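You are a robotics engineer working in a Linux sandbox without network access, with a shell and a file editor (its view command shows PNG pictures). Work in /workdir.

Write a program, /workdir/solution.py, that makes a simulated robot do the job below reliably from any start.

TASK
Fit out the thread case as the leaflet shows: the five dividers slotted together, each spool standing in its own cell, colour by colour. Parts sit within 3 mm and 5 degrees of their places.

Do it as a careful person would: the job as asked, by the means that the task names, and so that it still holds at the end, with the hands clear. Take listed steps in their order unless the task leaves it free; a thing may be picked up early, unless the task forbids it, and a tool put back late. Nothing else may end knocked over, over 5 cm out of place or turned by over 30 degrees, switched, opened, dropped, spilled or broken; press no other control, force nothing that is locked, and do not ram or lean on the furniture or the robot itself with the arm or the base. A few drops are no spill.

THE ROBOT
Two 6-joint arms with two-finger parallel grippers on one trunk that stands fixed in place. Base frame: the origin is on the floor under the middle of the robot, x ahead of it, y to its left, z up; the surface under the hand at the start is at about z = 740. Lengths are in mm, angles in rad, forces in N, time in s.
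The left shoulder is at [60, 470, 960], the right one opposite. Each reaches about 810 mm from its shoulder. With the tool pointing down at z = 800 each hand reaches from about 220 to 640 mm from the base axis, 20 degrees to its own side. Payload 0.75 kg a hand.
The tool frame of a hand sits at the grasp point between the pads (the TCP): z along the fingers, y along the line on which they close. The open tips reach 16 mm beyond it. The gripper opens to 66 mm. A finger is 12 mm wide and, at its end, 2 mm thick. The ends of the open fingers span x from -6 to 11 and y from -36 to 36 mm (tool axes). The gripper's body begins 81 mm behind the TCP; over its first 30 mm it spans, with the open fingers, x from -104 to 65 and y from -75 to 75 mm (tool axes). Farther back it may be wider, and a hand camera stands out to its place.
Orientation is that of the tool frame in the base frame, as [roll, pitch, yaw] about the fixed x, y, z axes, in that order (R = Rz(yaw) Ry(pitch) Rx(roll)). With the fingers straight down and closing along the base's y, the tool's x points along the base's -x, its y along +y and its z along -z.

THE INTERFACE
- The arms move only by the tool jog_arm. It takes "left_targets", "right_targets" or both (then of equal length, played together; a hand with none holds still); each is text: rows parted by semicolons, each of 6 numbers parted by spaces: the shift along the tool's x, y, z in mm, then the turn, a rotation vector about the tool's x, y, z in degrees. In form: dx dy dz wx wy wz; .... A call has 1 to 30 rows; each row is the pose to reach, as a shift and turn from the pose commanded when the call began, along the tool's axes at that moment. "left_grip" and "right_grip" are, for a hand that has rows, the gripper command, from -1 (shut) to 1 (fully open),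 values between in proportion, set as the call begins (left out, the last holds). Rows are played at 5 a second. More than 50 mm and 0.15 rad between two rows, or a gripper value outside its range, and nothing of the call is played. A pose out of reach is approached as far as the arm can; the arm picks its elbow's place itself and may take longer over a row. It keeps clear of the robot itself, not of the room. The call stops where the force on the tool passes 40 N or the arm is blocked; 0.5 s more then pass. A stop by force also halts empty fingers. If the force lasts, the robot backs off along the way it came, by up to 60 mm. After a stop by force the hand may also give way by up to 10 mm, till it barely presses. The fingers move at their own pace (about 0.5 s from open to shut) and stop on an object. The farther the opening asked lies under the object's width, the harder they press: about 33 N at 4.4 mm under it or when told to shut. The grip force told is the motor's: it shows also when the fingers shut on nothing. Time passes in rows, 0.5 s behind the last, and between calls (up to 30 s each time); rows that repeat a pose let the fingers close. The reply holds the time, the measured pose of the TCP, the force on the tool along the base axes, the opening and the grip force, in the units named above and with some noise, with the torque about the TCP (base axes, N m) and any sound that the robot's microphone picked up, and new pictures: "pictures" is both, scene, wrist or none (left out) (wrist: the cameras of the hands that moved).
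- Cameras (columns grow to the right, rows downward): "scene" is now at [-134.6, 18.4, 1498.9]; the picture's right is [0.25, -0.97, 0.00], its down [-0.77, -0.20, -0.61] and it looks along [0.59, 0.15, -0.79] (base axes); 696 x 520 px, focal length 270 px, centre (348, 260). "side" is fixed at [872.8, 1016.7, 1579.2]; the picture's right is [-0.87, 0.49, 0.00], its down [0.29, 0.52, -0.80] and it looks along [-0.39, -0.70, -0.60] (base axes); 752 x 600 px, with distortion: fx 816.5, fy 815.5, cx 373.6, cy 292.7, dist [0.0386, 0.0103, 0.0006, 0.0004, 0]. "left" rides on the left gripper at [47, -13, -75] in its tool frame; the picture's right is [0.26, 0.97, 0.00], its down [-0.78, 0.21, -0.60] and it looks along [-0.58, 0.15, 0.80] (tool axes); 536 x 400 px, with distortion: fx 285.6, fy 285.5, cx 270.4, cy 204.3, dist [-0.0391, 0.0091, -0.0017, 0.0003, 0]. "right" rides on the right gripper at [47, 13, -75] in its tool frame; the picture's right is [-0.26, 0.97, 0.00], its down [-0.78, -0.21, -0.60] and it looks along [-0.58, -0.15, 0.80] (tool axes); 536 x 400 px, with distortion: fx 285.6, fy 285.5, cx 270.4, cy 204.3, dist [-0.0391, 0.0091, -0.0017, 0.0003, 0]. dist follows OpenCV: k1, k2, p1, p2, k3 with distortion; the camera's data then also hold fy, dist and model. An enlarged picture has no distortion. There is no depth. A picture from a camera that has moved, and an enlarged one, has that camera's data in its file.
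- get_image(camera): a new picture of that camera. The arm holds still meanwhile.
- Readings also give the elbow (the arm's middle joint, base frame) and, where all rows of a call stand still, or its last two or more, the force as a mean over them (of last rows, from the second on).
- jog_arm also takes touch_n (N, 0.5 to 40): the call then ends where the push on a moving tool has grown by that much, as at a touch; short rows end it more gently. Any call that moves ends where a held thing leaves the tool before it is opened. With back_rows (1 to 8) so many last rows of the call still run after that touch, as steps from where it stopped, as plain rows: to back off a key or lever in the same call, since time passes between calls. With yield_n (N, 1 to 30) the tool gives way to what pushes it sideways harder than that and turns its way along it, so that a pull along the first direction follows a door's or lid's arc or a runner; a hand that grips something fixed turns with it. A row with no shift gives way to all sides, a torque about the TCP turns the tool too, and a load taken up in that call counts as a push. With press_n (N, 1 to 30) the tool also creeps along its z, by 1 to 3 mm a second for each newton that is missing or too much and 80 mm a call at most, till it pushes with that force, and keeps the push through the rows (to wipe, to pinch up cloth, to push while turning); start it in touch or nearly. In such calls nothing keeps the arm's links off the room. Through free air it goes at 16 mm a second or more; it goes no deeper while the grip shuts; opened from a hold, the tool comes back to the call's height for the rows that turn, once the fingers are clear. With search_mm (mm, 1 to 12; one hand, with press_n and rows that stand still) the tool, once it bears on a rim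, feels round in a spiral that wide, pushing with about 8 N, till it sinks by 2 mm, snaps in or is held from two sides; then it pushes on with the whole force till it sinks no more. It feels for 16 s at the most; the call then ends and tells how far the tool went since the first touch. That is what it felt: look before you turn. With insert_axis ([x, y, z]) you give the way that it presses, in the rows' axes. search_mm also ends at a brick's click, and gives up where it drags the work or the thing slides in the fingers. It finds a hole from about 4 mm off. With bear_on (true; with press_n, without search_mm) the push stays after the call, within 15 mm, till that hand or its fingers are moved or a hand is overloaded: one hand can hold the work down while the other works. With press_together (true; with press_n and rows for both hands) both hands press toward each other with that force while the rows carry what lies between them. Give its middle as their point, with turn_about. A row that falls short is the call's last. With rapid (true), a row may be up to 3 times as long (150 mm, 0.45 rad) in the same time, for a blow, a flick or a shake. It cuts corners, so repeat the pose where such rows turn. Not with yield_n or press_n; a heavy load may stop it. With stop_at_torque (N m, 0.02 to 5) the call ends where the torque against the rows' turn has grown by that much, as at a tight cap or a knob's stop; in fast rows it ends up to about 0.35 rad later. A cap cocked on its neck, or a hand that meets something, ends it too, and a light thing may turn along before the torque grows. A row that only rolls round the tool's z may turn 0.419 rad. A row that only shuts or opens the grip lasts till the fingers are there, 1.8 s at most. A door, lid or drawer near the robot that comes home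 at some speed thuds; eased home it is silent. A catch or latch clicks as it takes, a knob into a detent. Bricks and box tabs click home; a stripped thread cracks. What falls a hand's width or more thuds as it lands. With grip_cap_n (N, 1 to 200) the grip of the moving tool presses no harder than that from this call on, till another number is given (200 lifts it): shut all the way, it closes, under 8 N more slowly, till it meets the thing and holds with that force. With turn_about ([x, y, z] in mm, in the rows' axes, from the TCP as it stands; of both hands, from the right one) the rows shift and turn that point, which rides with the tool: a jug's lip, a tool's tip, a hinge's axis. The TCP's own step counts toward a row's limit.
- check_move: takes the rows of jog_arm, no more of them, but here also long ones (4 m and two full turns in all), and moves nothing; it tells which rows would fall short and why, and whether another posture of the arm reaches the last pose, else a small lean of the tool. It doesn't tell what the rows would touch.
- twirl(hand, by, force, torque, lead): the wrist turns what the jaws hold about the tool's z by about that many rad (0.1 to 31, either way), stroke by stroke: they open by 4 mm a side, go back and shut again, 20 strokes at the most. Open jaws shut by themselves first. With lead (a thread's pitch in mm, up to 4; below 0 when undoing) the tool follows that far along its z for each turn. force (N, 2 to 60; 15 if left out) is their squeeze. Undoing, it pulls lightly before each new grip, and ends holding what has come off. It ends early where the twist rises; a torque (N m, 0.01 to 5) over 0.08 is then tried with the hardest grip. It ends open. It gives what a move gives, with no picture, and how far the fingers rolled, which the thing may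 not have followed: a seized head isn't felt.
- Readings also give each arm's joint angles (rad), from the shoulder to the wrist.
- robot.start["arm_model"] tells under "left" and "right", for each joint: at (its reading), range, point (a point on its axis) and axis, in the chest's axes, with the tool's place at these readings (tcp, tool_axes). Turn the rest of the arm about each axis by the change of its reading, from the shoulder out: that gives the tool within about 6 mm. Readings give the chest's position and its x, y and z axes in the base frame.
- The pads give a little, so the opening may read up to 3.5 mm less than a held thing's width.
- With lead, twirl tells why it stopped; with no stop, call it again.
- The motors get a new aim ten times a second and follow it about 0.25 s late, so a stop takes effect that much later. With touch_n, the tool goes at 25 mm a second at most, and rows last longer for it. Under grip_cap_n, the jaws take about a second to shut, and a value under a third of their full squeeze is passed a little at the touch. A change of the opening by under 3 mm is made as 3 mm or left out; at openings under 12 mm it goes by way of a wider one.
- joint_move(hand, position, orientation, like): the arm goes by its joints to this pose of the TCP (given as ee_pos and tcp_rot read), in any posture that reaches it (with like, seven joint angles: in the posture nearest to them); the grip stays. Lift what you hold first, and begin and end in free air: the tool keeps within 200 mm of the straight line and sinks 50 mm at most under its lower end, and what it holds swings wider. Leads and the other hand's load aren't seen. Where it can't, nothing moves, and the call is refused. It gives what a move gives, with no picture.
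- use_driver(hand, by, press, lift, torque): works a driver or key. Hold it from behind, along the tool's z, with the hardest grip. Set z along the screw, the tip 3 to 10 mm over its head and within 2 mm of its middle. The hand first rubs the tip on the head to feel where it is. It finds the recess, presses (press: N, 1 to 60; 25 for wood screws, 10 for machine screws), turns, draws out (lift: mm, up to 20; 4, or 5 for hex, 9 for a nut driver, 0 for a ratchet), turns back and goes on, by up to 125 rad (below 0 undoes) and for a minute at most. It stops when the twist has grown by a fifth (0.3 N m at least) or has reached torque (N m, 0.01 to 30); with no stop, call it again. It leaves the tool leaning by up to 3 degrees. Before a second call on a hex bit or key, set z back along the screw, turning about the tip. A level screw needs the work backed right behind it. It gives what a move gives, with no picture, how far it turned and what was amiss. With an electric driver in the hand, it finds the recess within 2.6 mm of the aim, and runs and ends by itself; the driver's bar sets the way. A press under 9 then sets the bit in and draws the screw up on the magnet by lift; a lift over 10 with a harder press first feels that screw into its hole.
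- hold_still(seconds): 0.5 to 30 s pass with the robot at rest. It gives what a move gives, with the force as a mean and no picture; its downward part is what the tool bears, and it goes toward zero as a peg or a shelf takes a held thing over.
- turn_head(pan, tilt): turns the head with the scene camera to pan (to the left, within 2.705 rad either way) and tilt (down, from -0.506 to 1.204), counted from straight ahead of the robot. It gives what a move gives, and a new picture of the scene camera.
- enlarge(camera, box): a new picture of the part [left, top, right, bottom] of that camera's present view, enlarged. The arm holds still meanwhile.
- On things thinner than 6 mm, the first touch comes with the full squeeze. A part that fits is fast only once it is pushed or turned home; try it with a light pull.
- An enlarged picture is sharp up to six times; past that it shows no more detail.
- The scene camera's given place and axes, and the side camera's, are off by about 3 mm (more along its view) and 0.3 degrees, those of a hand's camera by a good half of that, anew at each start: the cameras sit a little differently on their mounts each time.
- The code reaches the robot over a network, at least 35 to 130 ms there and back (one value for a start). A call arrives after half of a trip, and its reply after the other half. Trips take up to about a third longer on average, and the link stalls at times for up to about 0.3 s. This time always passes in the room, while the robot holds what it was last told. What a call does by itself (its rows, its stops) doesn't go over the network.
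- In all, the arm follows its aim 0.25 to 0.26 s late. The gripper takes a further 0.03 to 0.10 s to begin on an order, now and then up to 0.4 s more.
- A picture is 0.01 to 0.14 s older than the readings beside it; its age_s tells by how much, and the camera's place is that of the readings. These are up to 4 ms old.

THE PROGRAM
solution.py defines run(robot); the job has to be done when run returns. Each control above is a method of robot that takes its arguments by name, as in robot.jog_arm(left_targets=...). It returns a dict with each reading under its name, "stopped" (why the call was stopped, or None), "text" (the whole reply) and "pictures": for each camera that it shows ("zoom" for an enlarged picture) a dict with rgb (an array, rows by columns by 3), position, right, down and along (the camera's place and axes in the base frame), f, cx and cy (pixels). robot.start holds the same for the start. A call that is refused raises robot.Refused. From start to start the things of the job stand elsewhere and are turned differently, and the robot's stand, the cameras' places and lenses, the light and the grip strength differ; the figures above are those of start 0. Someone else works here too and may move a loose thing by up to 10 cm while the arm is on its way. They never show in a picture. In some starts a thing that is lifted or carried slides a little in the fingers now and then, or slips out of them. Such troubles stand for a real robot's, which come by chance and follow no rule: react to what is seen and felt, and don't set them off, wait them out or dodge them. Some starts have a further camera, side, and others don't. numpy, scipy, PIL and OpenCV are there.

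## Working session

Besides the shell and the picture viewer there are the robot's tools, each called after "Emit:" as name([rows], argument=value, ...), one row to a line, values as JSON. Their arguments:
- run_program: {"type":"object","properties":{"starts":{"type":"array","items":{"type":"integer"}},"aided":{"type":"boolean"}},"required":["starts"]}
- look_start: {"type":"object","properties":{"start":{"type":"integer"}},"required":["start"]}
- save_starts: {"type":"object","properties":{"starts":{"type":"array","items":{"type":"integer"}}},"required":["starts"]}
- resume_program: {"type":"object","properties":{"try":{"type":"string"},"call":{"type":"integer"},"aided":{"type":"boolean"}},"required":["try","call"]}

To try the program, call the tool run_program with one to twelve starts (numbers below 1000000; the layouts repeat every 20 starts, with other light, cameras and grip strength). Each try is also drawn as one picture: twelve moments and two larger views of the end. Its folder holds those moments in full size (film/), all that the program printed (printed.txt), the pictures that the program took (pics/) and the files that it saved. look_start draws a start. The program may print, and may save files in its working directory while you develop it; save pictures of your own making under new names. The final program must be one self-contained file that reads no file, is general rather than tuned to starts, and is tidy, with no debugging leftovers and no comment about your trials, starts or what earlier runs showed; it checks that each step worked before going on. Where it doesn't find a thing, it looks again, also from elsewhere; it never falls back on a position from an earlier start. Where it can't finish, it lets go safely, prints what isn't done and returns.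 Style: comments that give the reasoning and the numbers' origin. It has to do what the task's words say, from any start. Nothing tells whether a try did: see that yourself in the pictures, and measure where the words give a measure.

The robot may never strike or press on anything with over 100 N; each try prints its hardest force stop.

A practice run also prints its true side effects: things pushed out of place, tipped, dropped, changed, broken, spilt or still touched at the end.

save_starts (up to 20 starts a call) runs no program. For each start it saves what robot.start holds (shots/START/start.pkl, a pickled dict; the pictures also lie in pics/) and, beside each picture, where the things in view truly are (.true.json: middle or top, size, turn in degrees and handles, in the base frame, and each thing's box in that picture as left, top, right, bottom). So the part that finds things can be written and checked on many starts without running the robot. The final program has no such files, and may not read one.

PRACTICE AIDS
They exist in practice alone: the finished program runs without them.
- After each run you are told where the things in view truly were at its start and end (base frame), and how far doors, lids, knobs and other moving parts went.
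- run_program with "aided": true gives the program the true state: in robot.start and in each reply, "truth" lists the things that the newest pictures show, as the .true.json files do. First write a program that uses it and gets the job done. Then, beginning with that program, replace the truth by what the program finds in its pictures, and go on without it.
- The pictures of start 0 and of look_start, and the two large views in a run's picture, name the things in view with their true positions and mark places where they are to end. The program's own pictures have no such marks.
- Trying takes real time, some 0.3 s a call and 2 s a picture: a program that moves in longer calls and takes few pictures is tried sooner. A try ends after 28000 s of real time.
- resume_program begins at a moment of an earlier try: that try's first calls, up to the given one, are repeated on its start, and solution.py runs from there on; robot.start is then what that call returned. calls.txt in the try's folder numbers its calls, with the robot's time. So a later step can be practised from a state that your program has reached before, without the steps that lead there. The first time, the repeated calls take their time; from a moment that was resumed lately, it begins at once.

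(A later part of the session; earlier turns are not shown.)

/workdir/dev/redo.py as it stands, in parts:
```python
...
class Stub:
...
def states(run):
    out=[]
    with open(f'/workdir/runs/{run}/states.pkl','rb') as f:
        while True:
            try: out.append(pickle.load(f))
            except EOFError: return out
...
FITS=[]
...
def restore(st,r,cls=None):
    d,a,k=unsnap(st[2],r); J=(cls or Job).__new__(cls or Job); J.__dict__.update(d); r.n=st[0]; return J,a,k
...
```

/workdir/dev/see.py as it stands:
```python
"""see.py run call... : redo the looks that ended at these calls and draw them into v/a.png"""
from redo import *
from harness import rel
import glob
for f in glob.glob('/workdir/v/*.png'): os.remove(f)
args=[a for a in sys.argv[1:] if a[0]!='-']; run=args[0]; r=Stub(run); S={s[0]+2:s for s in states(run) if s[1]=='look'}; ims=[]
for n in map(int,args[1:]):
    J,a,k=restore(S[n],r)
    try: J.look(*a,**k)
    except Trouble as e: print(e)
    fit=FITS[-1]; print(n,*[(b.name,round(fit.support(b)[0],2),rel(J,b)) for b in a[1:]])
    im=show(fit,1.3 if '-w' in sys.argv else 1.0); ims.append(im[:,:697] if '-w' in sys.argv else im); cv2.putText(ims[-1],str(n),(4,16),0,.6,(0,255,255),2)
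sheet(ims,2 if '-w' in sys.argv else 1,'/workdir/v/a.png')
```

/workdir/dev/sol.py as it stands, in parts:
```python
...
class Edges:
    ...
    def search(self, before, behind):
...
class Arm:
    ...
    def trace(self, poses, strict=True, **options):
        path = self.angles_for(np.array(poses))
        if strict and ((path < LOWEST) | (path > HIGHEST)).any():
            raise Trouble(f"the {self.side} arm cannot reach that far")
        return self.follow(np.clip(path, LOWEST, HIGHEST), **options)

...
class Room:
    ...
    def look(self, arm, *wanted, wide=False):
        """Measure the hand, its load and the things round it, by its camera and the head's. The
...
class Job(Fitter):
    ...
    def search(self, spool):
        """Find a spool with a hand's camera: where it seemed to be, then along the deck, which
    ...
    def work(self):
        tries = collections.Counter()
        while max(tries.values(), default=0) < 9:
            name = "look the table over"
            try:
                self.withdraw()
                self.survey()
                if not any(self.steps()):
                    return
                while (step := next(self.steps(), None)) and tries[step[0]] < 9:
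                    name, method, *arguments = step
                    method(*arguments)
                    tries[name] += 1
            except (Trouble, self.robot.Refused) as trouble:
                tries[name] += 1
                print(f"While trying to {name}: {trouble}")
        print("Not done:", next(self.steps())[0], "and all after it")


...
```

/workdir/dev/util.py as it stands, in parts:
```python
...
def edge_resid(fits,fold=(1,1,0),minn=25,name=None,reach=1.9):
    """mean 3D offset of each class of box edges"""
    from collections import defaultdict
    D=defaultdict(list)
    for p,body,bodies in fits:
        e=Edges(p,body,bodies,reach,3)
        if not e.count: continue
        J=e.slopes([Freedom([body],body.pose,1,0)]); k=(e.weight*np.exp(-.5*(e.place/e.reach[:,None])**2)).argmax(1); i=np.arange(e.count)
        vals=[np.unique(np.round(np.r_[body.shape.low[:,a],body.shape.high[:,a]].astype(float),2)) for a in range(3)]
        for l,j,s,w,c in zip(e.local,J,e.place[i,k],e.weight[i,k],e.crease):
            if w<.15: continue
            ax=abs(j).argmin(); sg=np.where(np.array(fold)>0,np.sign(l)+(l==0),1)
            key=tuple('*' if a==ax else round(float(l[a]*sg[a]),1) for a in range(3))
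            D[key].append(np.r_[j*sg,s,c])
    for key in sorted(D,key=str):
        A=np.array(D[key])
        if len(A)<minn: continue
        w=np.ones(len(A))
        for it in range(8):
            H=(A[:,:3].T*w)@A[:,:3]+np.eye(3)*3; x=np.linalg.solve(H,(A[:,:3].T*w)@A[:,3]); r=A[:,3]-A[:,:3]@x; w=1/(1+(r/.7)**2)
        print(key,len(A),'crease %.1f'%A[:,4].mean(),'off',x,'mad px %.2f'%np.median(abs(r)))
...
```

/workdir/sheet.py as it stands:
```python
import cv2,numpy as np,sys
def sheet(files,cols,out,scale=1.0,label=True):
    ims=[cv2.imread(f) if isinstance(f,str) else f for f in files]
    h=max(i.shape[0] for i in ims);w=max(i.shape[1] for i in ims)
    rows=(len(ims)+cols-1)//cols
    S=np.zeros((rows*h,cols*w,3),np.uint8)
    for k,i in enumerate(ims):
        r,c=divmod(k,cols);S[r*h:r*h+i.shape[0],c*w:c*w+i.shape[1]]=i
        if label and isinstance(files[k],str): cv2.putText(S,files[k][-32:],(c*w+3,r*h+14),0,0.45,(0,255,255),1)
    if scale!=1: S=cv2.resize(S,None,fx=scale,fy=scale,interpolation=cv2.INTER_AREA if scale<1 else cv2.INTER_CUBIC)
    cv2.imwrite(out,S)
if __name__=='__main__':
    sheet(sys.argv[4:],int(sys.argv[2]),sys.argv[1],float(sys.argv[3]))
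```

Emit:
run_program(starts=[40,43,47,49,50,53], aided=true)

```text
start 40: the program ran to its end; ended at 405 s after 281 calls; force stops 0; side effects: none; picture: runs/011_start40/film.png
truly, at the start (base frame, mm): thread case middle [420.0, 64.0, 761.0], turned 37.0 degrees; long divider middle [400.0, 438.0, 763.0], turned 13.0 degrees; long divider middle [432.0, 298.0, 763.0], turned 13.0 degrees; short divider middle [408.0, 403.0, 763.0], turned 13.0 degrees; short divider middle [416.0, 368.0, 763.0], turned 13.0 degrees; short divider middle [424.0, 333.0, 763.0], turned 13.0 degrees; cotton spool middle [434.0, -250.0, 778.0], turned -90.0 degrees; cotton spool middle [277.0, -333.0, 778.0], turned 31.0 degrees; cotton spool middle [532.0, -163.0, 778.0], turned -9.0 degrees; cotton spool middle [366.0, -250.0, 778.0], turned -90.0 degrees; cotton spool middle [502.0, -318.0, 778.0], turned -90.0 degrees; cotton spool middle [213.0, -159.0, 757.0], turned 89.0 degrees; cotton spool middle [366.0, -318.0, 778.0], turned -90.0 degrees; cotton spool middle [502.0, -250.0, 778.0], turned -90.0 degrees; cotton spool middle [366.0, -182.0, 778.0], turned -90.0 degrees; cotton spool middle [434.0, -182.0, 778.0], turned -90.0 degrees
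truly, at the end (base frame, mm): thread case middle [403.0, 80.0, 761.0], turned 31.0 degrees; long divider middle [385.0, 110.0, 767.0], turned -149.0 degrees; long divider middle [411.0, 65.0, 767.0], turned 31.0 degrees; short divider middle [407.0, 403.0, 763.0], turned 13.0 degrees; short divider middle [415.0, 368.0, 763.0], turned 13.0 degrees; short divider middle [351.0, 65.0, 786.0], turned -59.0 degrees; cotton spool middle [434.0, -250.0, 778.0], turned -90.0 degrees; cotton spool middle [277.0, -333.0, 778.0], turned 31.0 degrees; cotton spool middle [532.0, -163.0, 778.0], turned -9.0 degrees; cotton spool middle [366.0, -250.0, 778.0], turned -90.0 degrees; cotton spool middle [502.0, -318.0, 778.0], turned -90.0 degrees; cotton spool middle [213.0, -159.0, 757.0], turned 89.0 degrees; cotton spool middle [366.0, -318.0, 778.0], turned -90.0 degrees; cotton spool middle [502.0, -250.0, 778.0], turned -90.0 degrees; cotton spool middle [366.0, -182.0, 778.0], turned -90.0 degrees; cotton spool middle [434.0, -182.0, 778.0], turned -90.0 degrees

start 43: the program ran to its end; ended at 1539 s after 1060 calls; force stops 0; side effects: none; picture: runs/011_start43/film.png
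truly, at the start (base frame, mm): thread case middle [492.0, 55.0, 761.0], turned 59.0 degrees; long divider middle [382.0, 391.0, 763.0], turned 0.0 degrees; long divider middle [381.0, 247.0, 763.0], turned 0.0 degrees; short divider middle [382.0, 355.0, 763.0], turned 0.0 degrees; short divider middle [382.0, 319.0, 763.0], turned 0.0 degrees; short divider middle [381.0, 283.0, 763.0], turned 0.0 degrees; cotton spool middle [484.0, -250.0, 778.0], turned -90.0 degrees; cotton spool middle [347.0, -340.0, 778.0], turned 23.0 degrees; cotton spool middle [577.0, -181.0, 778.0], turned -65.0 degrees; cotton spool middle [416.0, -250.0, 778.0], turned -90.0 degrees; cotton spool middle [552.0, -318.0, 778.0], turned -90.0 degrees; cotton spool middle [348.0, -94.0, 757.0], turned 7.0 degrees; cotton spool middle [416.0, -318.0, 778.0], turned -90.0 degrees; cotton spool middle [552.0, -250.0, 778.0], turned -90.0 degrees; cotton spool middle [416.0, -182.0, 778.0], turned -90.0 degrees; cotton spool middle [490.0, -148.0, 778.0], turned -63.0 degrees
truly, at the end (base frame, mm): thread case middle [474.0, 35.0, 761.0], turned 59.0 degrees; long divider middle [444.0, 53.0, 767.0], turned -121.0 degrees; long divider middle [488.0, 27.0, 767.0], turned -121.0 degrees; short divider middle [493.0, 85.0, 767.0], turned -31.0 degrees; short divider middle [466.0, 40.0, 767.0], turned -31.0 degrees; short divider middle [439.0, -5.0, 767.0], turned -31.0 degrees; cotton spool middle [382.0, 0.0, 782.0], turned -11.0 degrees; cotton spool middle [409.0, 45.0, 782.0], turned -108.0 degrees; cotton spool middle [435.0, 88.0, 782.0], turned -1.0 degrees; cotton spool middle [462.0, 133.0, 782.0], turned 8.0 degrees; cotton spool middle [426.0, -28.0, 782.0], turned -52.0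 degrees; cotton spool middle [453.0, 17.0, 782.0], turned 46.0 degrees; cotton spool middle [480.0, 63.0, 782.0], turned 28.0 degrees; cotton spool middle [505.0, 107.0, 782.0], turned -61.0 degrees; cotton spool middle [471.0, -53.0, 782.0], turned -11.0 degrees; cotton spool middle [497.0, -9.0, 782.0], turned 76.0 degrees

start 47: the program ran to its end; ended at 536 s after 394 calls; force stops 0; side effects: case short1 is still touched; picture: runs/011_start47/film.png
truly, at the start (base frame, mm): thread case middle [415.0, -128.0, 761.0], turned -99.0 degrees; long divider middle [365.0, 273.0, 763.0], turned 25.0 degrees; long divider middle [426.0, 142.0, 763.0], turned 25.0 degrees; short divider middle [380.0, 240.0, 763.0], turned 25.0 degrees; short divider middle [395.0, 208.0, 763.0], turned 25.0 degrees; short divider middle [411.0, 175.0, 763.0], turned 25.0 degrees; cotton spool middle [430.0, -405.0, 778.0], turned -91.0 degrees; cotton spool middle [206.0, -491.0, 757.0], turned 87.0 degrees; cotton spool middle [500.0, -339.0, 778.0], turned -91.0 degrees; cotton spool middle [362.0, -404.0, 778.0], turned -91.0 degrees; cotton spool middle [497.0, -475.0, 778.0], turned -91.0 degrees; cotton spool middle [263.0, -330.0, 778.0], turned 74.0 degrees; cotton spool middle [361.0, -472.0, 778.0], turned -91.0 degrees; cotton spool middle [498.0, -407.0, 778.0], turned -91.0 degrees; cotton spool middle [364.0, -336.0, 778.0], turned -91.0 degrees; cotton spool middle [436.0, -305.0, 778.0], turned 2.0 degrees
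truly, at the end (base frame, mm): thread case middle [293.0, -41.0, 764.0], turned -97.0 degrees; long divider middle [328.0, -45.0, 770.0], turned 83.0 degrees; long divider middle [277.0, -38.0, 770.0], turned 83.0 degrees; short divider middle [344.0, -108.0, 894.0], turned 172.0 degrees; short divider middle [303.0, -42.0, 770.0], turned 173.0 degrees; short divider middle [309.0, 10.0, 771.0], turned 173.0 degrees; cotton spool middle [430.0, -405.0, 778.0], turned -91.0 degrees; cotton spool middle [206.0, -491.0, 757.0], turned 87.0 degrees; cotton spool middle [500.0, -339.0, 778.0], turned -91.0 degrees; cotton spool middle [362.0, -404.0, 778.0], turned -91.0 degrees; cotton spool middle [497.0, -475.0, 778.0], turned -91.0 degrees; cotton spool middle [263.0, -330.0, 778.0], turned 74.0 degrees; cotton spool middle [361.0, -472.0, 778.0], turned -91.0 degrees; cotton spool middle [498.0, -407.0, 778.0], turned -91.0 degrees; cotton spool middle [364.0, -336.0, 778.0], turned -91.0 degrees; cotton spool middle [436.0, -305.0, 778.0], turned 2.0 degrees

start 49: the program ran to its end; ended at 1398 s after 919 calls; force stops 0; side effects: none; picture: runs/011_start49/film.png
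truly, at the start (base frame, mm): thread case middle [441.0, -28.0, 761.0], turned -15.0 degrees; long divider middle [457.0, 314.0, 763.0], turned -19.0 degrees; long divider middle [411.0, 178.0, 763.0], turned -19.0 degrees; short divider middle [446.0, 280.0, 763.0], turned -19.0 degrees; short divider middle [434.0, 246.0, 763.0], turned -19.0 degrees; short divider middle [422.0, 212.0, 763.0], turned -19.0 degrees; cotton spool middle [434.0, -350.0, 778.0], turned -90.0 degrees; cotton spool middle [291.0, -448.0, 778.0], turned -157.0 degrees; cotton spool middle [590.0, -293.0, 757.0], turned -94.0 degrees; cotton spool middle [366.0, -350.0, 778.0], turned -90.0 degrees; cotton spool middle [502.0, -418.0, 778.0], turned -90.0 degrees; cotton spool middle [270.0, -255.0, 778.0], turned 92.0 degrees; cotton spool middle [366.0, -418.0, 778.0], turned -90.0 degrees; cotton spool middle [502.0, -350.0, 778.0], turned -90.0 degrees; cotton spool middle [366.0, -282.0, 778.0], turned -90.0 degrees; cotton spool middle [434.0, -282.0, 778.0], turned -90.0 degrees
truly, at the end (base frame, mm): thread case middle [415.0, -14.0, 761.0], turned -16.0 degrees; long divider middle [410.0, -30.0, 767.0], turned -16.0 degrees; long divider middle [424.0, 20.0, 767.0], turned -16.0 degrees; short divider middle [367.0, 9.0, 767.0], turned -106.0 degrees; short divider middle [417.0, -5.0, 767.0], turned -106.0 degrees; short divider middle [467.0, -19.0, 767.0], turned -106.0 degrees; cotton spool middle [356.0, 67.0, 782.0], turned 21.0 degrees; cotton spool middle [406.0, 51.0, 782.0], turned -44.0 degrees; cotton spool middle [455.0, 37.0, 782.0], turned -98.0 degrees; cotton spool middle [507.0, 24.0, 782.0], turned 13.0 degrees; cotton spool middle [342.0, 16.0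, 782.0], turned 154.0 degrees; cotton spool middle [392.0, 3.0, 782.0], turned 176.0 degrees; cotton spool middle [442.0, -12.0, 782.0], turned 24.0 degrees; cotton spool middle [493.0, -27.0, 782.0], turned 2.0 degrees; cotton spool middle [329.0, -33.0, 782.0], turned 4.0 degrees; cotton spool middle [379.0, -48.0, 782.0], turned -6.0 degrees
StopIteration()

start 50: the program ran to its end; ended at 1085 s after 783 calls; force stops 0; side effects: none; picture: runs/011_start50/film.png
truly, at the start (base frame, mm): thread case middle [377.0, -6.0, 761.0], turned -174.0 degrees; long divider middle [306.0, 387.0, 763.0], turned -1.0 degrees; long divider middle [304.0, 243.0, 763.0], turned -1.0 degrees; short divider middle [305.0, 351.0, 763.0], turned -1.0 degrees; short divider middle [305.0, 315.0, 763.0], turned -1.0 degrees; short divider middle [304.0, 279.0, 763.0], turned -1.0 degrees; cotton spool middle [383.0, -256.0, 778.0], turned -88.0 degrees; cotton spool middle [250.0, -329.0, 778.0], turned -88.0 degrees; cotton spool middle [455.0, -152.0, 778.0], turned -108.0 degrees; cotton spool middle [315.0, -258.0, 778.0], turned -88.0 degrees; cotton spool middle [542.0, -314.0, 757.0], turned 103.0 degrees; cotton spool middle [216.0, -110.0, 757.0], turned -168.0 degrees; cotton spool middle [318.0, -326.0, 778.0], turned -88.0 degrees; cotton spool middle [451.0, -254.0, 778.0], turned -88.0 degrees; cotton spool middle [313.0, -190.0, 778.0], turned -88.0 degrees; cotton spool middle [381.0, -188.0, 778.0], turned -88.0 degrees
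truly, at the end (base frame, mm): thread case middle [362.0, 15.0, 761.0], turned -174.0 degrees; long divider middle [361.0, 32.0, 767.0], turned 6.0 degrees; long divider middle [366.0, -20.0, 767.0], turned -174.0 degrees; short divider middle [415.0, 11.0, 767.0], turned -84.0 degrees; short divider middle [363.0, 6.0, 767.0], turned -84.0 degrees; short divider middle [312.0, 1.0, 767.0], turned -84.0 degrees; cotton spool middle [446.0, -37.0, 782.0], turned 28.0 degrees; cotton spool middle [394.0, -43.0, 782.0], turned -173.0 degrees; cotton spool middle [343.0, -49.0, 782.0], turned 8.0 degrees; cotton spool middle [291.0, -53.0, 782.0], turned -3.0 degrees; cotton spool middle [440.0, 14.0, 782.0], turned -111.0 degrees; cotton spool middle [389.0, 9.0, 782.0], turned -102.0 degrees; cotton spool middle [338.0, 4.0, 782.0], turned 38.0 degrees; cotton spool middle [285.0, -3.0, 782.0], turned 118.0 degrees; cotton spool middle [435.0, 65.0, 782.0], turned 17.0 degrees; cotton spool middle [383.0, 61.0, 782.0], turned 28.0 degrees

start 53: the program ran to its end; ended at 887 s after 525 calls; force stops 0; side effects: none; picture: runs/011_start53/film.png
truly, at the start (base frame, mm): thread case middle [343.0, -86.0, 761.0], turned -8.0 degrees; long divider middle [426.0, 314.0, 763.0], turned -35.0 degrees; long divider middle [345.0, 196.0, 763.0], turned -35.0 degrees; short divider middle [406.0, 285.0, 763.0], turned -35.0 degrees; short divider middle [386.0, 255.0, 763.0], turned -35.0 degrees; short divider middle [365.0, 225.0, 763.0], turned -35.0 degrees; cotton spool middle [384.0, -350.0, 778.0], turned -90.0 degrees; cotton spool middle [220.0, -507.0, 757.0], turned 5.0 degrees; cotton spool middle [540.0, -309.0, 757.0],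 turned 79.0 degrees; cotton spool middle [316.0, -350.0, 778.0], turned -90.0 degrees; cotton spool middle [544.0, -384.0, 770.0], turned -89.0 degrees; cotton spool middle [248.0, -282.0, 778.0], turned -90.0 degrees; cotton spool middle [316.0, -418.0, 778.0], turned -90.0 degrees; cotton spool middle [448.0, -386.0, 778.0], turned -2.0 degrees; cotton spool middle [316.0, -282.0, 778.0], turned -90.0 degrees; cotton spool middle [384.0, -282.0, 778.0], turned -90.0 degrees
truly, at the end (base frame, mm): thread case middle [343.0, -62.0, 761.0], turned -8.0 degrees; long divider middle [341.0, -79.0, 767.0], turned -8.0 degrees; long divider middle [348.0, -27.0, 767.0], turned -8.0 degrees; short divider middle [293.0, -45.0, 767.0], turned -98.0 degrees; short divider middle [345.0, -53.0, 767.0], turned -98.0 degrees; short divider middle [396.0, -60.0, 767.0], turned -98.0 degrees; cotton spool middle [274.0, 9.0, 782.0], turned 103.0 degrees; cotton spool middle [533.0, -544.0, 770.0], turned 156.0 degrees; cotton spool middle [540.0, -309.0, 757.0], turned 79.0 degrees; cotton spool middle [316.0, -350.0, 778.0], turned -90.0 degrees; cotton spool middle [544.0, -384.0, 770.0], turned -89.0 degrees; cotton spool middle [248.0, -282.0, 778.0], turned -90.0 degrees; cotton spool middle [316.0, -418.0, 778.0], turned -90.0 degrees; cotton spool middle [448.0, -386.0, 778.0], turned -2.0 degrees; cotton spool middle [316.0, -282.0, 778.0], turned -90.0 degrees; cotton spool middle [384.0, -282.0, 778.0], turned -90.0 degrees
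```

```bash
cd /workdir/runs; for k in 40 43 47 49 50 53; do echo == $k; grep -E '!!|END' 011_start$k/trace.txt | cut -c1-170 | sed 's/While trying to //'; done
```

```text
== 40
[142] !! slot in short divider 3: row 1 steps farther than a row can; nothing moved
[210] !! slot in short divider 3: the short divider does not go into its grooves
[221] !! slot in short divider 3: the short divider is not where it was expected
[231] !! slot in short divider 3: the short divider is not where it was expected
[241] !! slot in short divider 3: the short divider is not where it was expected
[251] !! slot in short divider 3: the short divider is not where it was expected
[261] !! slot in short divider 3: the short divider is not where it was expected
[271] !! slot in short divider 3: the short divider is not where it was expected
[281] !! slot in short divider 3: the short divider is not where it was expected
[281] !! Not done: slot in short divider 3 and all after it
[281] END t=405 cpu 41 real 492
== 43
[386] !! stand the yellow spool in its cell: the yellow spool is not where it was expected
[1060] !! Not done: stand the orange spool in its cell and all after it
[1060] END t=1539 cpu 213 real 1611
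== 47
[255] !! slot in short divider 5: the short divider is not where it was expected
[279] !! slot in short divider 5: the short divider is not where it was expected
[308] !! slot in short divider 5: the short divider is not where it was expected
[332] !! slot in short divider 5: the short divider is not where it was expected
[359] !! slot in short divider 5: the short divider is not where it was expected
[364] !! look the table over: the case is not to be seen
[369] !! look the table over: the case is not to be seen
[374] !! look the table over: the case is not to be seen
[379] !! slot in short divider 5: the short divider is not in the rack
[384] !! slot in short divider 5: the short divider is not in the rack
[389] !! slot in short divider 5: the short divider is not in the rack
[394] !! slot in short divider 5: the short divider is not in the rack
[394] !! Not done: slot in short divider 5 and all after it
[394] END t=535 cpu 84 real 795
== 49
[65] !! slot in long divider 1: the left arm was stopped (stopped in row 6 (left hand): the held thing left the tool; the commanded pose is now the measur
[163] !! slot in long divider 2: the long divider does not go into its grooves
[919] !! Traceback (most recent call last):
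[919] END t=1398 cpu 184 real 1513
== 50
[783] END t=1084 cpu 146 real 1256
== 53
[351] !! stand the orange spool in its cell: the orange spool is not where it was expected
[367] !! stand the orange spool in its cell: the orange spool is not where it was expected
[386] !! stand the orange spool in its cell: the orange spool is not where it was expected
[397] !! stand the orange spool in its cell: the orange spool or its cell is out of reach
[415] !! stand the orange spool in its cell: the orange spool is not where it was expected
[432] !! stand the orange spool in its cell: the orange spool is not where it was expected
[457] !! stand the orange spool in its cell: the orange spool is not where it was expected
[525] !! Not done: stand the orange spool in its cell and all after it
[525] END t=887 cpu 143 real 965
```

```bash
cd /workdir/runs; awk -F'[][]' '$2>=125 && $2<=222' 011_start40/trace.txt | cut -c1-200; sed -n '138,143p' 011_start40/calls.txt | cut -c1-250
```

```text
[126]   r6 w96/421 m0.5 case 90/83 81/298 at(407.8 71.4 36.1) shor 93/54 84/69 slot(-5.6 0.4 -6.3|-3.8 -1.9 18.1|-0.1) hold(-0.3 -1.1 17.1|0.2)
[131]   r6 w96/427 m0.3 case 90/84 81/298 at(407.7 71.6 36.0) shor 91/53 85/62 slot(-0.9 -0.6 -7.9|0.4 -0.8 13.0|0.1) hold(-0.3 -1.1 17.2|0.2)
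[135]   r6 w89/329 m0.5 case 62/60 81/284 at(406.6 72.5 35.5) shor 92/55 87/58 slot(0.2 0.3 -3.7|0.2 -0.8 -2.9|-0.2) hold(-0.5 -1.0 17.0|0.2)
[138]   r6 w89/320 m0.7 case 60/51 79/262 at(406.3 73.1 35.2) shor 92/48 51/24 slot(0.0 0.6 -5.8|0.8 0.5 -21.6|0.6) hold(0.4 -1.0 14.6|-5.5)
[141]   r22 w91/307 m0.7 case 68/51 79/275 at(406.3 73.1 35.2) shor 93/42 84/43 slot(0.1 0.6 -3.4|1.5 0.4 -24.6|0.0) hold(2.0 -1.0 10.4|-14.2)
[142] !! While trying to slot in short divider 3: row 1 steps farther than a row can; nothing moved
[142] WITHDRAW t=197
[144] SURVEY t=201
[147]   missing [] lying ['blue spool']
[147] FIT_DIVIDER t=201 
[147] SLOT_IN t=201 left 
[150]   r23 w94/503 m0.7 case 90/185 83/314 at(406.1 73.2 35.2) shor 90/45 93/70 slot(-8.8 1.5 22.2|-7.1 1.0 45.5|-0.3) hold(3.2 -1.0 9.7|-13.8)
[154]   r6 w96/454 m0.4 case 90/99 82/301 at(406.0 73.1 35.2) shor 89/40 94/68 slot(-10.7 -0.0 6.0|-9.3 -0.6 27.5|0.1) hold(3.1 -1.0 9.7|-13.9)
[159]   r6 w95/445 m0.1 case 92/84 81/302 at(406.1 73.1 35.2) shor 88/37 90/64 slot(-12.7 -1.0 -5.9|-11.0 -2.2 17.6|-0.3) hold(2.5 -1.0 10.0|-13.6)
[162]   r6 w95/388 m0.4 case 88/81 80/276 at(405.7 73.6 35.0) shor 91/29 86/62 slot(-4.5 0.9 -3.5|-2.9 -0.4 19.2|-0.0) hold(2.8 -1.0 9.9|-13.9)
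[168]   r6 w96/397 m0.3 case 92/81 79/263 at(405.6 73.7 34.9) shor 88/35 91/64 slot(-1.0 -1.2 -7.3|0.6 -1.9 15.5|0.2) hold(3.0 -1.0 10.0|-13.6)
[172]   r6 w97/411 m0.3 case 92/73 77/276 at(404.6 74.6 34.5) shor 90/46 90/62 slot(-0.5 -0.5 -8.4|-0.3 -2.8 -1.4|0.0) hold(2.6 -1.0 9.7|-11.0)
[176]   r6 w93/368 m0.2 case 76/58 80/281 at(403.1 76.3 33.7) shor 90/43 90/60 slot(-0.8 -0.2 -12.9|-0.4 -3.5 -1.6|-0.0) hold(2.5 -0.9 9.7|-6.2)
[180]   r6 w91/314 m0.2 case 67/53 79/278 at(400.2 79.6 32.2) shor 94/50 85/62 slot(-1.8 0.3 -13.1|-1.4 -4.5 -2.8|0.3) hold(1.9 -0.8 9.3|-1.3)
[183]   r6 w93/318 m1.0 case 76/53 80/274 at(400.0 80.0 32.0) shor 85/44 54/31 slot(-2.7 -1.2 -19.4|-2.4 -3.4 -9.7|0.3) hold(2.8 -0.7 6.3|1.6)
[186]   r22 w93/299 m0.5 case 74/50 80/265 at(399.7 80.3 31.9) shor 89/42 85/47 slot(-2.3 -1.3 -20.6|-1.2 -3.5 -1.9|0.4) hold(5.7 -0.7 -10.2|7.9)
[190]   r30 w94/293 m0.9 case 85/52 80/239 at(392.3 86.3 30.3) shor 86/44 91/50 slot(-1.0 -0.7 -12.5|-0.5 -6.5 -2.0|-0.0) hold(7.9 -0.8 -11.2|14.2)
[194]   r7 w91/312 m0.9 case 79/60 81/260 at(394.5 85.2 31.0) shor 94/48 86/55 slot(-3.4 0.4 0.6|-1.9 2.0 23.0|0.0) hold(8.0 -0.8 -11.3|14.9)
[200]   r6 w97/299 m0.4 case 92/60 81/257 at(394.4 85.2 31.0) shor 89/48 74/50 slot(-7.5 -0.4 -8.9|-6.1 0.3 12.2|0.2) hold(8.0 -0.8 -11.3|14.9)
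[206]   r6 w96/343 m0.2 case 88/63 81/258 at(393.9 85.8 30.7) shor 92/48 87/54 slot(-1.2 0.2 -2.4|-0.1 0.0 16.8|-0.0) hold(8.0 -0.8 -11.4|14.9)
[210]   r6 w97/351 m0.6 case 94/67 79/220 at(393.8 85.8 30.8) shor 83/43 94/47 slot(4.8 -0.2 -2.4|5.2 -0.0 -14.6|0.4) hold(7.0 -0.7 -12.3|12.8)
[210] !! While trying to slot in short divider 3: the short divider does not go into its grooves
[210] WITHDRAW t=282
[211] LET_GO t=283 left  
[215] SURVEY t=295
[218]   missing [] lying ['blue spool']
[218] FIT_DIVIDER t=295 
[218] TAKE t=295 left short divider    
[221]   r23 w71/370 m0.6 shor 1/1 4/3  
[221] !! While trying to slot in short divider 3: the short divider is not where it was expected
[221] WITHDRAW t=302
[222] LET_GO t=304 left  
138 191.6 s enlarge
139 196.0 s jog_arm
140 196.7 s jog_arm
141 196.8 s enlarge
142 198.5 s jog_arm
143 200.9 s jog_arm
```

```bash
cd /workdir/dev && cat > slots.py <<'E'
import re,sys
for run in sys.argv[1:]:
    on=False
    for l in open(f'/workdir/runs/{run}/trace.txt'):
        if 'SLOT_IN' in l: on=True; out=[]; n0=l.split()[0]
        elif on and (m:=re.search(r'(long|shor) \S+ \S+ slot\((\S+) (\S+) (\S+)\|(\S+) (\S+) (\S+)\|(\S+)\)(?: hold.*\|(\S+)\))?',l)):
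            v=[float(x) for x in m.groups()[1:7]]; kind=m[1][0]
            if v[2]<0 and v[0]>-7: out.append('%.1f,%.0f/%.1f,%.0f%s'%(v[0],v[2],v[4],v[5],'' if m[9] is None else '@%.0f'%float(m[9])))
        elif on and re.search('FIT_|!!|RETURN',l): on=False; print(run[9:],n0,kind,'  '.join(out))
E
python slots.py 011_start40 011_start43 011_start47 011_start49 011_start50 011_start53 | cut -c1-260
```

```text
40 [33] l 1.1,-8/-0.4,13@-0  1.4,-8/-1.1,-8@0  0.3,-30/-0.9,-31@0  -0.1,-30/-0.5,-31
40 [68] l -0.1,-7/-0.3,15@0  -0.7,-7/-0.3,-5@1  -0.8,-29/-0.1,-32@-0  0.1,-30/-0.2,-33
40 [106] s -5.7,-7/-1.5,16@-0  -5.6,-6/-1.9,18@0  -0.9,-8/-0.8,13@0  0.2,-4/-0.8,-3@0  0.0,-6/0.5,-22@-6  0.1,-3/0.4,-25@-14
40 [147] s -4.5,-4/-0.4,19@-14  -1.0,-7/-1.9,16@-14  -0.5,-8/-2.8,-1@-11  -0.8,-13/-3.5,-2@-6  -1.8,-13/-4.5,-3@-1  -2.7,-19/-3.4,-10@2  -2.3,-21/-3.5,-2@8  -1.0,-12/-6.5,-2@14  -1.2,-2/0.0,17@15  4.8,-2/-0.0,-15@13
43 [53] l -0.7,-6/0.2,15@-1  0.3,-4/0.6,0@1  0.3,-6/0.3,-3@2  -0.4,-29/0.3,-30@2  -0.6,-30/0.2,-30
43 [113] l -0.2,-7/1.4,13@0  -0.1,-7/0.4,-4@1  -0.4,-30/0.7,-32@0  -0.3,-29/-0.5,-30
43 [149] s -0.4,-5/-0.3,15@1  -0.9,-4/-2.2,1@2  0.6,-4/-1.3,-2@4  0.5,-3/-0.8,-4@5  0.7,-31/-0.3,-30@6  0.2,-30/0.0,-30
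43 [192] s -0.6,-8/-1.2,13@0  0.2,-6/-2.1,1@2  0.4,-8/-1.3,-0@6  1.3,-7/-0.6,-9@7  0.1,-29/-0.3,-30@7  0.2,-30/-0.4,-30
43 [235] s -5.2,-6/1.6,16@-0  -0.5,-8/0.2,14@0  0.6,-5/0.1,-4@0  0.5,-30/0.0,-29@1  0.4,-30/0.1,-30
47 [65] l -0.5,-8/0.0,13@-12  -0.2,-10/0.7,-1@-9  0.2,-8/0.7,-6@-8  -0.4,-30/-0.3,-29@-8  -0.1,-30/-0.1,-30
47 [109] l -0.3,-6/1.8,14@-22  0.2,-8/0.9,-2@-21  0.2,-9/1.5,-7@-19  0.4,-30/0.5,-30@-19  0.2,-30/0.3,-30
47 [151] s -6.4,-9/-0.2,13@1  -0.1,-4/-1.6,16@1  0.7,-5/-0.1,-2@2  0.6,-6/0.6,-6@3  0.8,-30/0.3,-29@4  0.8,-30/0.1,-29
47 [194] s -1.5,-9/-0.9,14@-21  0.3,-6/0.1,-4@-21  0.4,-30/-0.2,-30@-20  0.3,-30/-0.1,-30
47 [233] s 0.8,-8/0.8,15@-29  5.7,-9/0.2,-10@-29
47 [260] s 0.4,-7/0.7,11@-30  3.5,-10/-0.9,-12@-30  3.0,-28/-0.1,-28@-30
47 [284] s -6.4,-11/-0.1,11@-31  -3.1,-8/-0.9,14@-30  0.4,-9/0.7,13@-30  2.5,-9/-0.3,-11@-30  1.8,-28/0.4,-29@-30
47 [313] s -0.4,-9/1.1,12@-30  2.1,-9/-0.8,-8@-29  0.9,-29/0.2,-30@-29
47 [337] s -0.5,-9/-0.3,12@-29  0.8,-8/-2.7,-7@-29  0.3,-16/-0.4,-15@-30  -1.8,-22/-1.0,-22@-30
49 [84] l -0.2,-7/-0.4,12@-0  0.6,-5/-2.5,-2@1  1.0,-4/0.1,-5@1  -0.5,-31/0.4,-30@2  -0.4,-31/0.7,-30
49 [123] l -4.9,-6/-2.5,16@-1  0.3,-6/-0.9,15@-1  0.8,-7/-3.4,-3@1  -1.8,-27/-1.7,-10@6  -2.0,-27/-0.9,-12@9  -2.0,-27/-0.2,-12@13  -2.2,-27/-0.0,-13@16  -2.6,-27/0.4,-13@19
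49 [168] l 0.6,-6/-1.1,13@22  1.2,-5/-2.3,-4@22  0.7,-30/-0.5,-34@22  0.2,-29/-0.4,-34
49 [203] s -0.5,-7/0.6,13@-0  0.1,-8/0.1,-2@2  0.0,-30/-0.8,-31@2  -0.2,-30/-0.7,-31
49 [237] s -6.3,-10/1.2,11@-0  -0.5,-7/-0.8,14@0  0.2,-8/-0.0,-2@2  0.5,-7/0.2,-6@3  0.2,-30/-0.4,-30@3  0.3,-30/-0.4,-30
49 [276] s -0.7,-7/0.5,14@0  0.3,-6/0.6,-2@2  0.4,-5/0.4,-5@2  -0.4,-30/-0.2,-30@2  -0.3,-30/-0.4,-30
50 [61] l -0.1,-9/0.2,12@-0  0.8,-5/-1.8,-0@1  1.5,-3/-0.6,-6@0  0.5,-30/-0.3,-30@0  0.7,-30/-0.5,-30
50 [99] l -0.7,-8/-0.2,13@0  -0.2,-10/0.0,-9@0  -0.5,-31/0.1,-33@0  -0.2,-31/0.2,-33
50 [139] s -5.4,-5/4.0,18@0  -0.6,-7/-0.0,14@0  -0.1,-8/2.0,1@4  0.5,-9/1.0,-5@5  -0.4,-31/1.8,-30@6  -0.5,-30/0.4,-29
50 [182] s -0.3,-6/1.2,14@0  0.4,-4/1.5,-0@1  0.3,-6/0.1,-3@3  -0.7,-31/0.8,-30@3  -0.5,-31/-0.2,-30
50 [220] s -0.2,-5/0.4,16@0  0.4,-5/0.7,-5@-0  -0.4,-30/-0.5,-30@-0  -0.5,-30/-0.2,-30
53 [59] l -0.3,-7/-1.3,13@-0  0.7,-6/-1.5,-8@-0  0.7,-31/-1.2,-32@-0  0.7,-31/-0.6,-32
53 [96] l -0.1,-7/-0.1,14@-0  0.6,-6/-0.3,-5@0  0.4,-31/0.2,-31@0  0.5,-31/-0.2,-31
53 [131] s -0.2,-7/1.2,14@-0  0.2,-7/0.7,-2@1  0.6,-5/-0.3,-9@1  -0.2,-31/-0.9,-31@1  -0.3,-30/-0.6,-30
53 [171] s -0.1,-6/0.5,14@-0  0.5,-4/1.7,-0@1  0.3,-6/0.6,-4@2  -0.2,-30/-0.4,-30@2  -0.2,-30/-0.2,-30
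53 [211] s -5.2,-4/3.0,18@-0  -0.6,-8/1.7,12@-0  0.2,-6/2.0,0@2  -0.1,-9/0.9,-2@5  0.2,-8/0.9,-3@7  -0.4,-30/0.6,-30@8  -0.4,-30/0.2,-30
```

```bash
cd /workdir/runs; awk -F'[][]' '($2>=215 && $2<=280) || $2<52' 011_start47/trace.txt | cut -c1-190
```

```text
[0] WITHDRAW t=0
[1] LET_GO t=1 left  
[7] LET_GO t=14 right  
[11] SURVEY t=20
[16]   missing ['orange spool', 'brown spool'] lying ['grey spool']
[16] FIT_DIVIDER t=22 
[20]   r49 w91/476 m5.6 case 95/274 86/465 at(426.6 -129.9 -98.9) 
[23]   r11 w84/766 m2.7 rack 76/326 85/716  
[23] DRAG t=47 
[23] TAKE t=47 right case   
[27]   r61 w79/179 m3.5 case 80/179 85/546 at(426.6 -129.9 -99.0) 
[30]   r7 w75/181 m0.3 case 76/181 85/539 at(426.6 -129.9 -99.0) 
[47] LET_GO t=82 right  
[51]   r23 w69/194 m0.3 case 81/188 84/542 at(366.7 -66.9 -98.8) 
[51] TAKE t=86 left long divider    
[215]   r6 w88/204 m0.1 case 0/0 81/289 at(362.0 -57.3 -97.6) shor 86/24 75/12 slot(0.4 0.3 -30.3|0.4 -0.2 -30.3|0.2) hold(3.9 0.7 10.1|-20.3)
[215] LET_GO t=306 left  
[219]   r6 w93/479 m0.2 case 72/69 77/285 at(362.0 -57.4 -97.6) shor 93/39 83/25 slot(0.3 -0.1 -30.2|0.3 -0.1 -30.1|0.3) 
[219] FIT_DIVIDER t=309 
[219] TAKE t=309 left short divider    
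[223]   r22 w78/350 m5.4 shor 94/76 96/135  
[226]   r6 w81/363 m2.5 shor 91/64 95/134  
[232]   r6 w86/319 m3.0 shor 34/14 97/97  
[233] SLOT_IN t=328 left 
[237]   r23 w87/437 m0.8 case 79/114 97/92 at(361.6 -57.4 -97.6) shor 60/6 0/0 slot(-6.3 1.7 20.9|-4.8 2.2 42.6|-0.3) hold(-36.9 -0.0 36.0|-30.1)
[241]   r6 w77/277 m0.5 case 83/110 93/127 at(361.7 -57.4 -97.6) shor 67/6 0/0 slot(-10.1 -0.8 6.4|-8.6 -0.4 28.1|0.1) hold(-36.8 -0.0 35.8|-30.0) BAD ['long divider']
[248]   r6 w88/232 m0.5 case 86/124 95/172 at(361.7 -57.5 -97.6) shor 73/8 0/0 slot(-10.2 0.7 -7.8|-8.6 0.5 15.5|0.0) hold(-37.3 -0.0 36.1|-29.6)
[251]   r6 w82/213 m0.3 case 72/99 94/185 at(361.7 -57.4 -97.6) shor 67/10 0/0 slot(0.8 0.6 -7.7|2.4 0.8 15.0|0.0) hold(-37.4 0.0 36.0|-29.0)
[255]   r22 w83/195 m0.5 case 78/113 94/78 at(361.7 -57.4 -97.6) shor 65/13 0/0 slot(5.7 0.7 -9.0|5.7 0.2 -9.8|0.1) hold(-37.4 0.0 36.0|-29.0)
[255] !! While trying to slot in short divider 5: the short divider is not where it was expected
[255] WITHDRAW t=359
[257] SURVEY t=363
[260]   missing ['orange spool', 'brown spool'] lying ['grey spool']
[260] FIT_DIVIDER t=363 
[260] SLOT_IN t=363 left 
[263]   r22 w88/441 m0.4 case 82/108 91/71 at(361.0 -57.1 -97.9) shor 57/4 0/0 slot(-12.1 0.1 20.6|-10.7 1.1 41.9|0.2) hold(-37.5 0.0 36.0|-29.1)
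[266]   r6 w92/282 m0.3 case 88/120 96/121 at(361.1 -57.0 -97.9) shor 73/8 0/0 slot(-9.9 -0.9 3.2|-8.4 -1.6 25.6|-0.1) hold(-37.8 0.0 36.1|-28.8)
[269]   r6 w85/237 m0.3 case 79/112 95/168 at(361.2 -57.0 -97.9) shor 71/12 0/0 slot(-8.7 -0.4 -7.5|-7.2 -0.7 14.7|-0.2) hold(-38.1 0.0 36.1|-28.8)
[272]   r22 w78/182 m0.3 case 69/93 94/174 at(361.2 -57.1 -97.8) shor 79/11 0/0 slot(0.4 1.3 -7.0|1.5 0.7 11.0|0.0) hold(-40.0 -0.0 36.8|-29.7)
[276]   r22 w79/178 m0.5 case 72/100 93/98 at(360.7 -56.8 -98.0) shor 63/12 0/0 slot(3.5 0.8 -9.8|3.5 -0.9 -11.9|0.3) hold(-40.2 -0.0 36.8|-30.2)
[279]   r22 w75/130 m1.2 case 72/98 94/169 at(360.7 -56.8 -98.0) shor 33/2 0/0 slot(3.0 0.7 -27.7|3.0 -0.1 -27.8|0.3) hold(-40.2 -0.0 36.8|-30.2)
[279] !! While trying to slot in short divider 5: the short divider is not where it was expected
[279] WITHDRAW t=390
```

```bash
cd /workdir/dev; python see.py 011_start47 232 251 279
```

```text
232 ('short divider', np.float64(0.8), '')
251 ('case', np.float64(0.83), 'at(361.7 -57.4 -97.6)') ('short divider', np.float64(0.67), 'slot(0.8 0.5 -8.0|2.5 0.9 15.3|0.0)')
the short divider is not where it was expected
279 ('case', np.float64(0.85), 'at(360.7 -56.8 -98.0)') ('short divider', np.float64(0.2), 'slot(3.0 0.7 -27.7|3.0 -0.1 -27.8|0.3)')
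```

View /workdir/v/a.png

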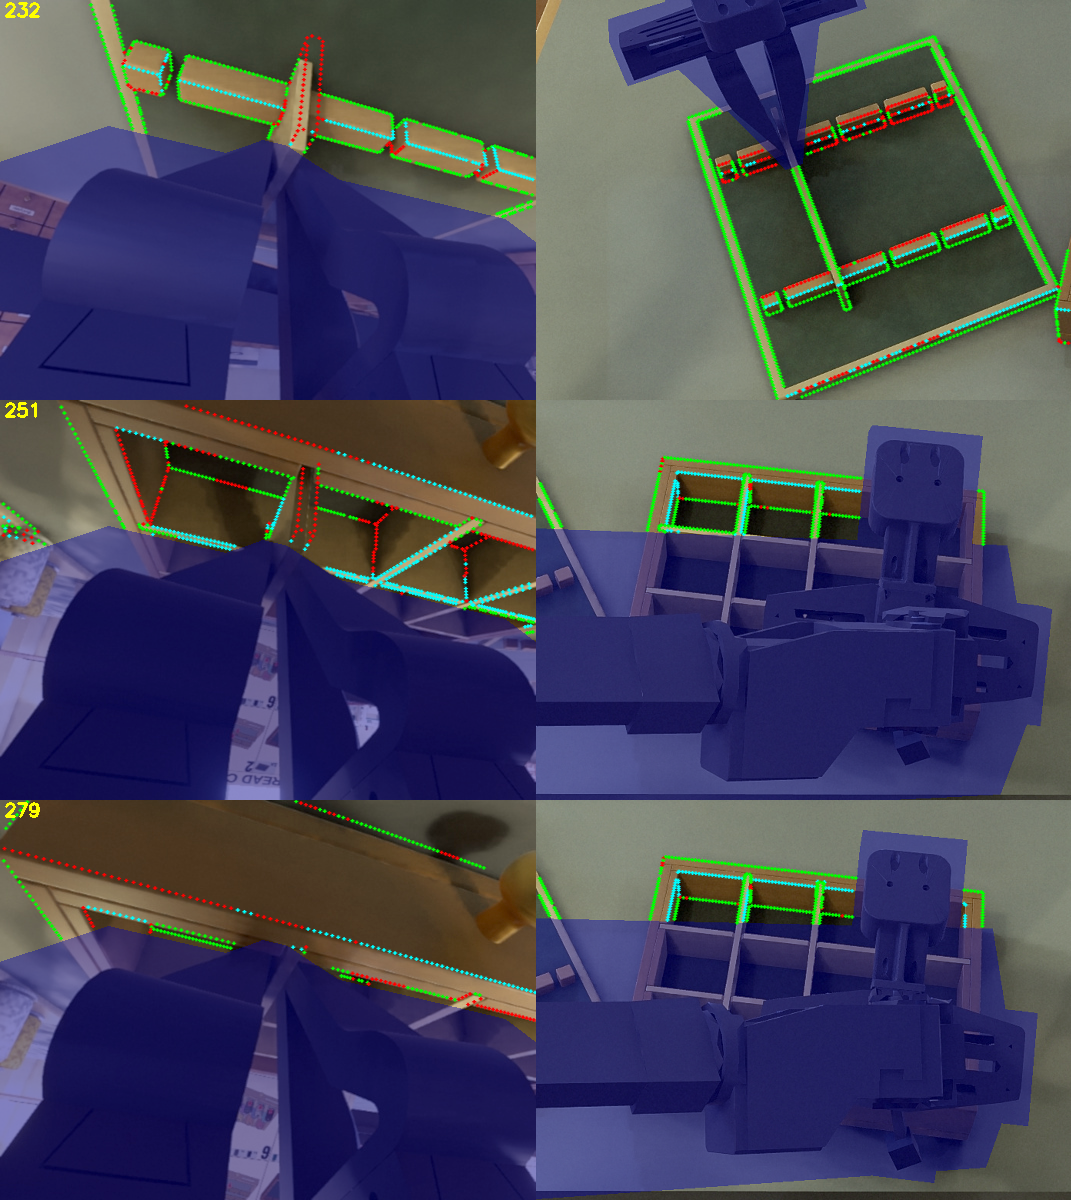

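```bash
cd /workdir/dev; sed -i 's/J=e.slopes(\[Freedom(\[body\],body.pose,1,0)\])/J=e.slopes([leeway([body],1,0,body.pose[:3,:3])])/' util.py; cat > t4.py <<'E'
from redo import *
import copy
want=sys.argv[1]; F=[]
for k in (40,43,47,49,50,53):
    run=f'011_start{k}'; r=Stub(run); n=0
    for st in states(run):
        if st[1]!='look': continue
        J,a,kw=restore(st,r)
        if a[0].held or len(a)<2: continue
        if a[1] is J.rack or (a[1] in J.dividers and a[1].on is J.rack and kw.get('wide')):
            try: J.look(*a)
            except Trouble: continue
            F+=[(p,J.rack,J.bodies) for p,_ in FITS[-1].looks]; n+=1
            if n>=6: break
    del r
edge_resid(F,minn=60,reach=4)
E
python t4.py rack
```

```text
('*', 2.5, 18.0) 243 crease 0.0 off [-0.   -0.36 -0.05] mad px 1.73
('*', 33.5, 18.0) 270 crease 0.0 off [-0.    0.06  0.62] mad px 0.99
('*', 38.5, 18.0) 200 crease 0.0 off [-0.   -0.09 -0.19] mad px 0.79
('*', 69.5, 18.0) 277 crease 0.0 off [ 0.   -0.    0.08] mad px 1.22
('*', 69.5, 8.0) 80 crease 0.0 off [ 0.   -0.17  0.24] mad px 0.36
('*', 74.5, 18.0) 226 crease 0.0 off [ 0.   -0.29 -0.7 ] mad px 0.32
('*', 74.5, 8.0) 86 crease 0.0 off [-0.   -0.19  0.99] mad px 0.39
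('*', 84.5, 18.0) 242 crease 0.0 off [ 0.    0.39 -0.8 ] mad px 0.32
('*', 84.5, 8.0) 225 crease 0.0 off [0.   0.23 0.16] mad px 0.38
('*', 88.5, 8.0) 9700 crease 0.0 off [-0.    0.3   0.09] mad px 0.24
('*', 94.5, 0.0) 3565 crease 0.0 off [0.   0.13 0.17] mad px 0.93
('*', 94.5, 7.5) 8249 crease 0.0 off [-0.    0.13 -0.13] mad px 0.22
(118.5, '*', 8.0) 3644 crease 0.0 off [ 0.5   0.   -0.01] mad px 0.19
(124.5, '*', 0.0) 2706 crease 0.0 off [-1.32 -0.   -2.5 ] mad px 0.58
(124.5, '*', 7.5) 3197 crease 0.0 off [ 0.31  0.   -0.45] mad px 0.12
(124.5, 94.5, '*') 164 crease 0.0 off [ 0.2 -0.2 -0. ] mad px 0.54
(55.0, '*', 18.0) 2603 crease 0.0 off [-1.89  0.   -0.55] mad px 0.21
(55.0, '*', 8.0) 2277 crease 0.0 off [-0.28  0.    3.98] mad px 1.94
(55.0, 2.5, '*') 120 crease 0.0 off [-0.48 -0.12  0.  ] mad px 1.22
(55.0, 33.5, '*') 140 crease 0.0 off [-0.13  0.12  0.  ] mad px 0.81
(55.0, 38.5, '*') 108 crease 0.0 off [-0.88 -0.05  0.  ] mad px 1.12
(55.0, 69.5, '*') 226 crease 0.0 off [-1.15 -0.08 -0.  ] mad px 1.60
(55.0, 74.5, '*') 184 crease 0.0 off [-1.06  0.09 -0.  ] mad px 0.99
(55.0, 84.5, '*') 286 crease 0.0 off [-1.7   0.08 -0.  ] mad px 0.59
(63.0, '*', 18.0) 835 crease 0.0 off [0.07 0.   0.2 ] mad px 0.41
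(63.0, '*', 8.0) 2470 crease 0.0 off [ 0.02 -0.    0.39] mad px 0.27
(63.0, 2.5, '*') 91 crease 0.0 off [ 0.05 -0.1  -0.  ] mad px 0.74
(63.0, 33.5, '*') 107 crease 0.0 off [ 0.    0.02 -0.  ] mad px 0.45
(63.0, 38.5, '*') 123 crease 0.0 off [ 0.76 -0.29  0.  ] mad px 1.54
(63.0, 69.5, '*') 214 crease 0.0 off [ 0.04  0.08 -0.  ] mad px 0.66
(63.0, 74.5, '*') 206 crease 0.0 off [-0.11 -0.15  0.  ] mad px 0.55
(63.0, 84.5, '*') 278 crease 0.0 off [0.02 0.47 0.  ] mad px 1.10
```

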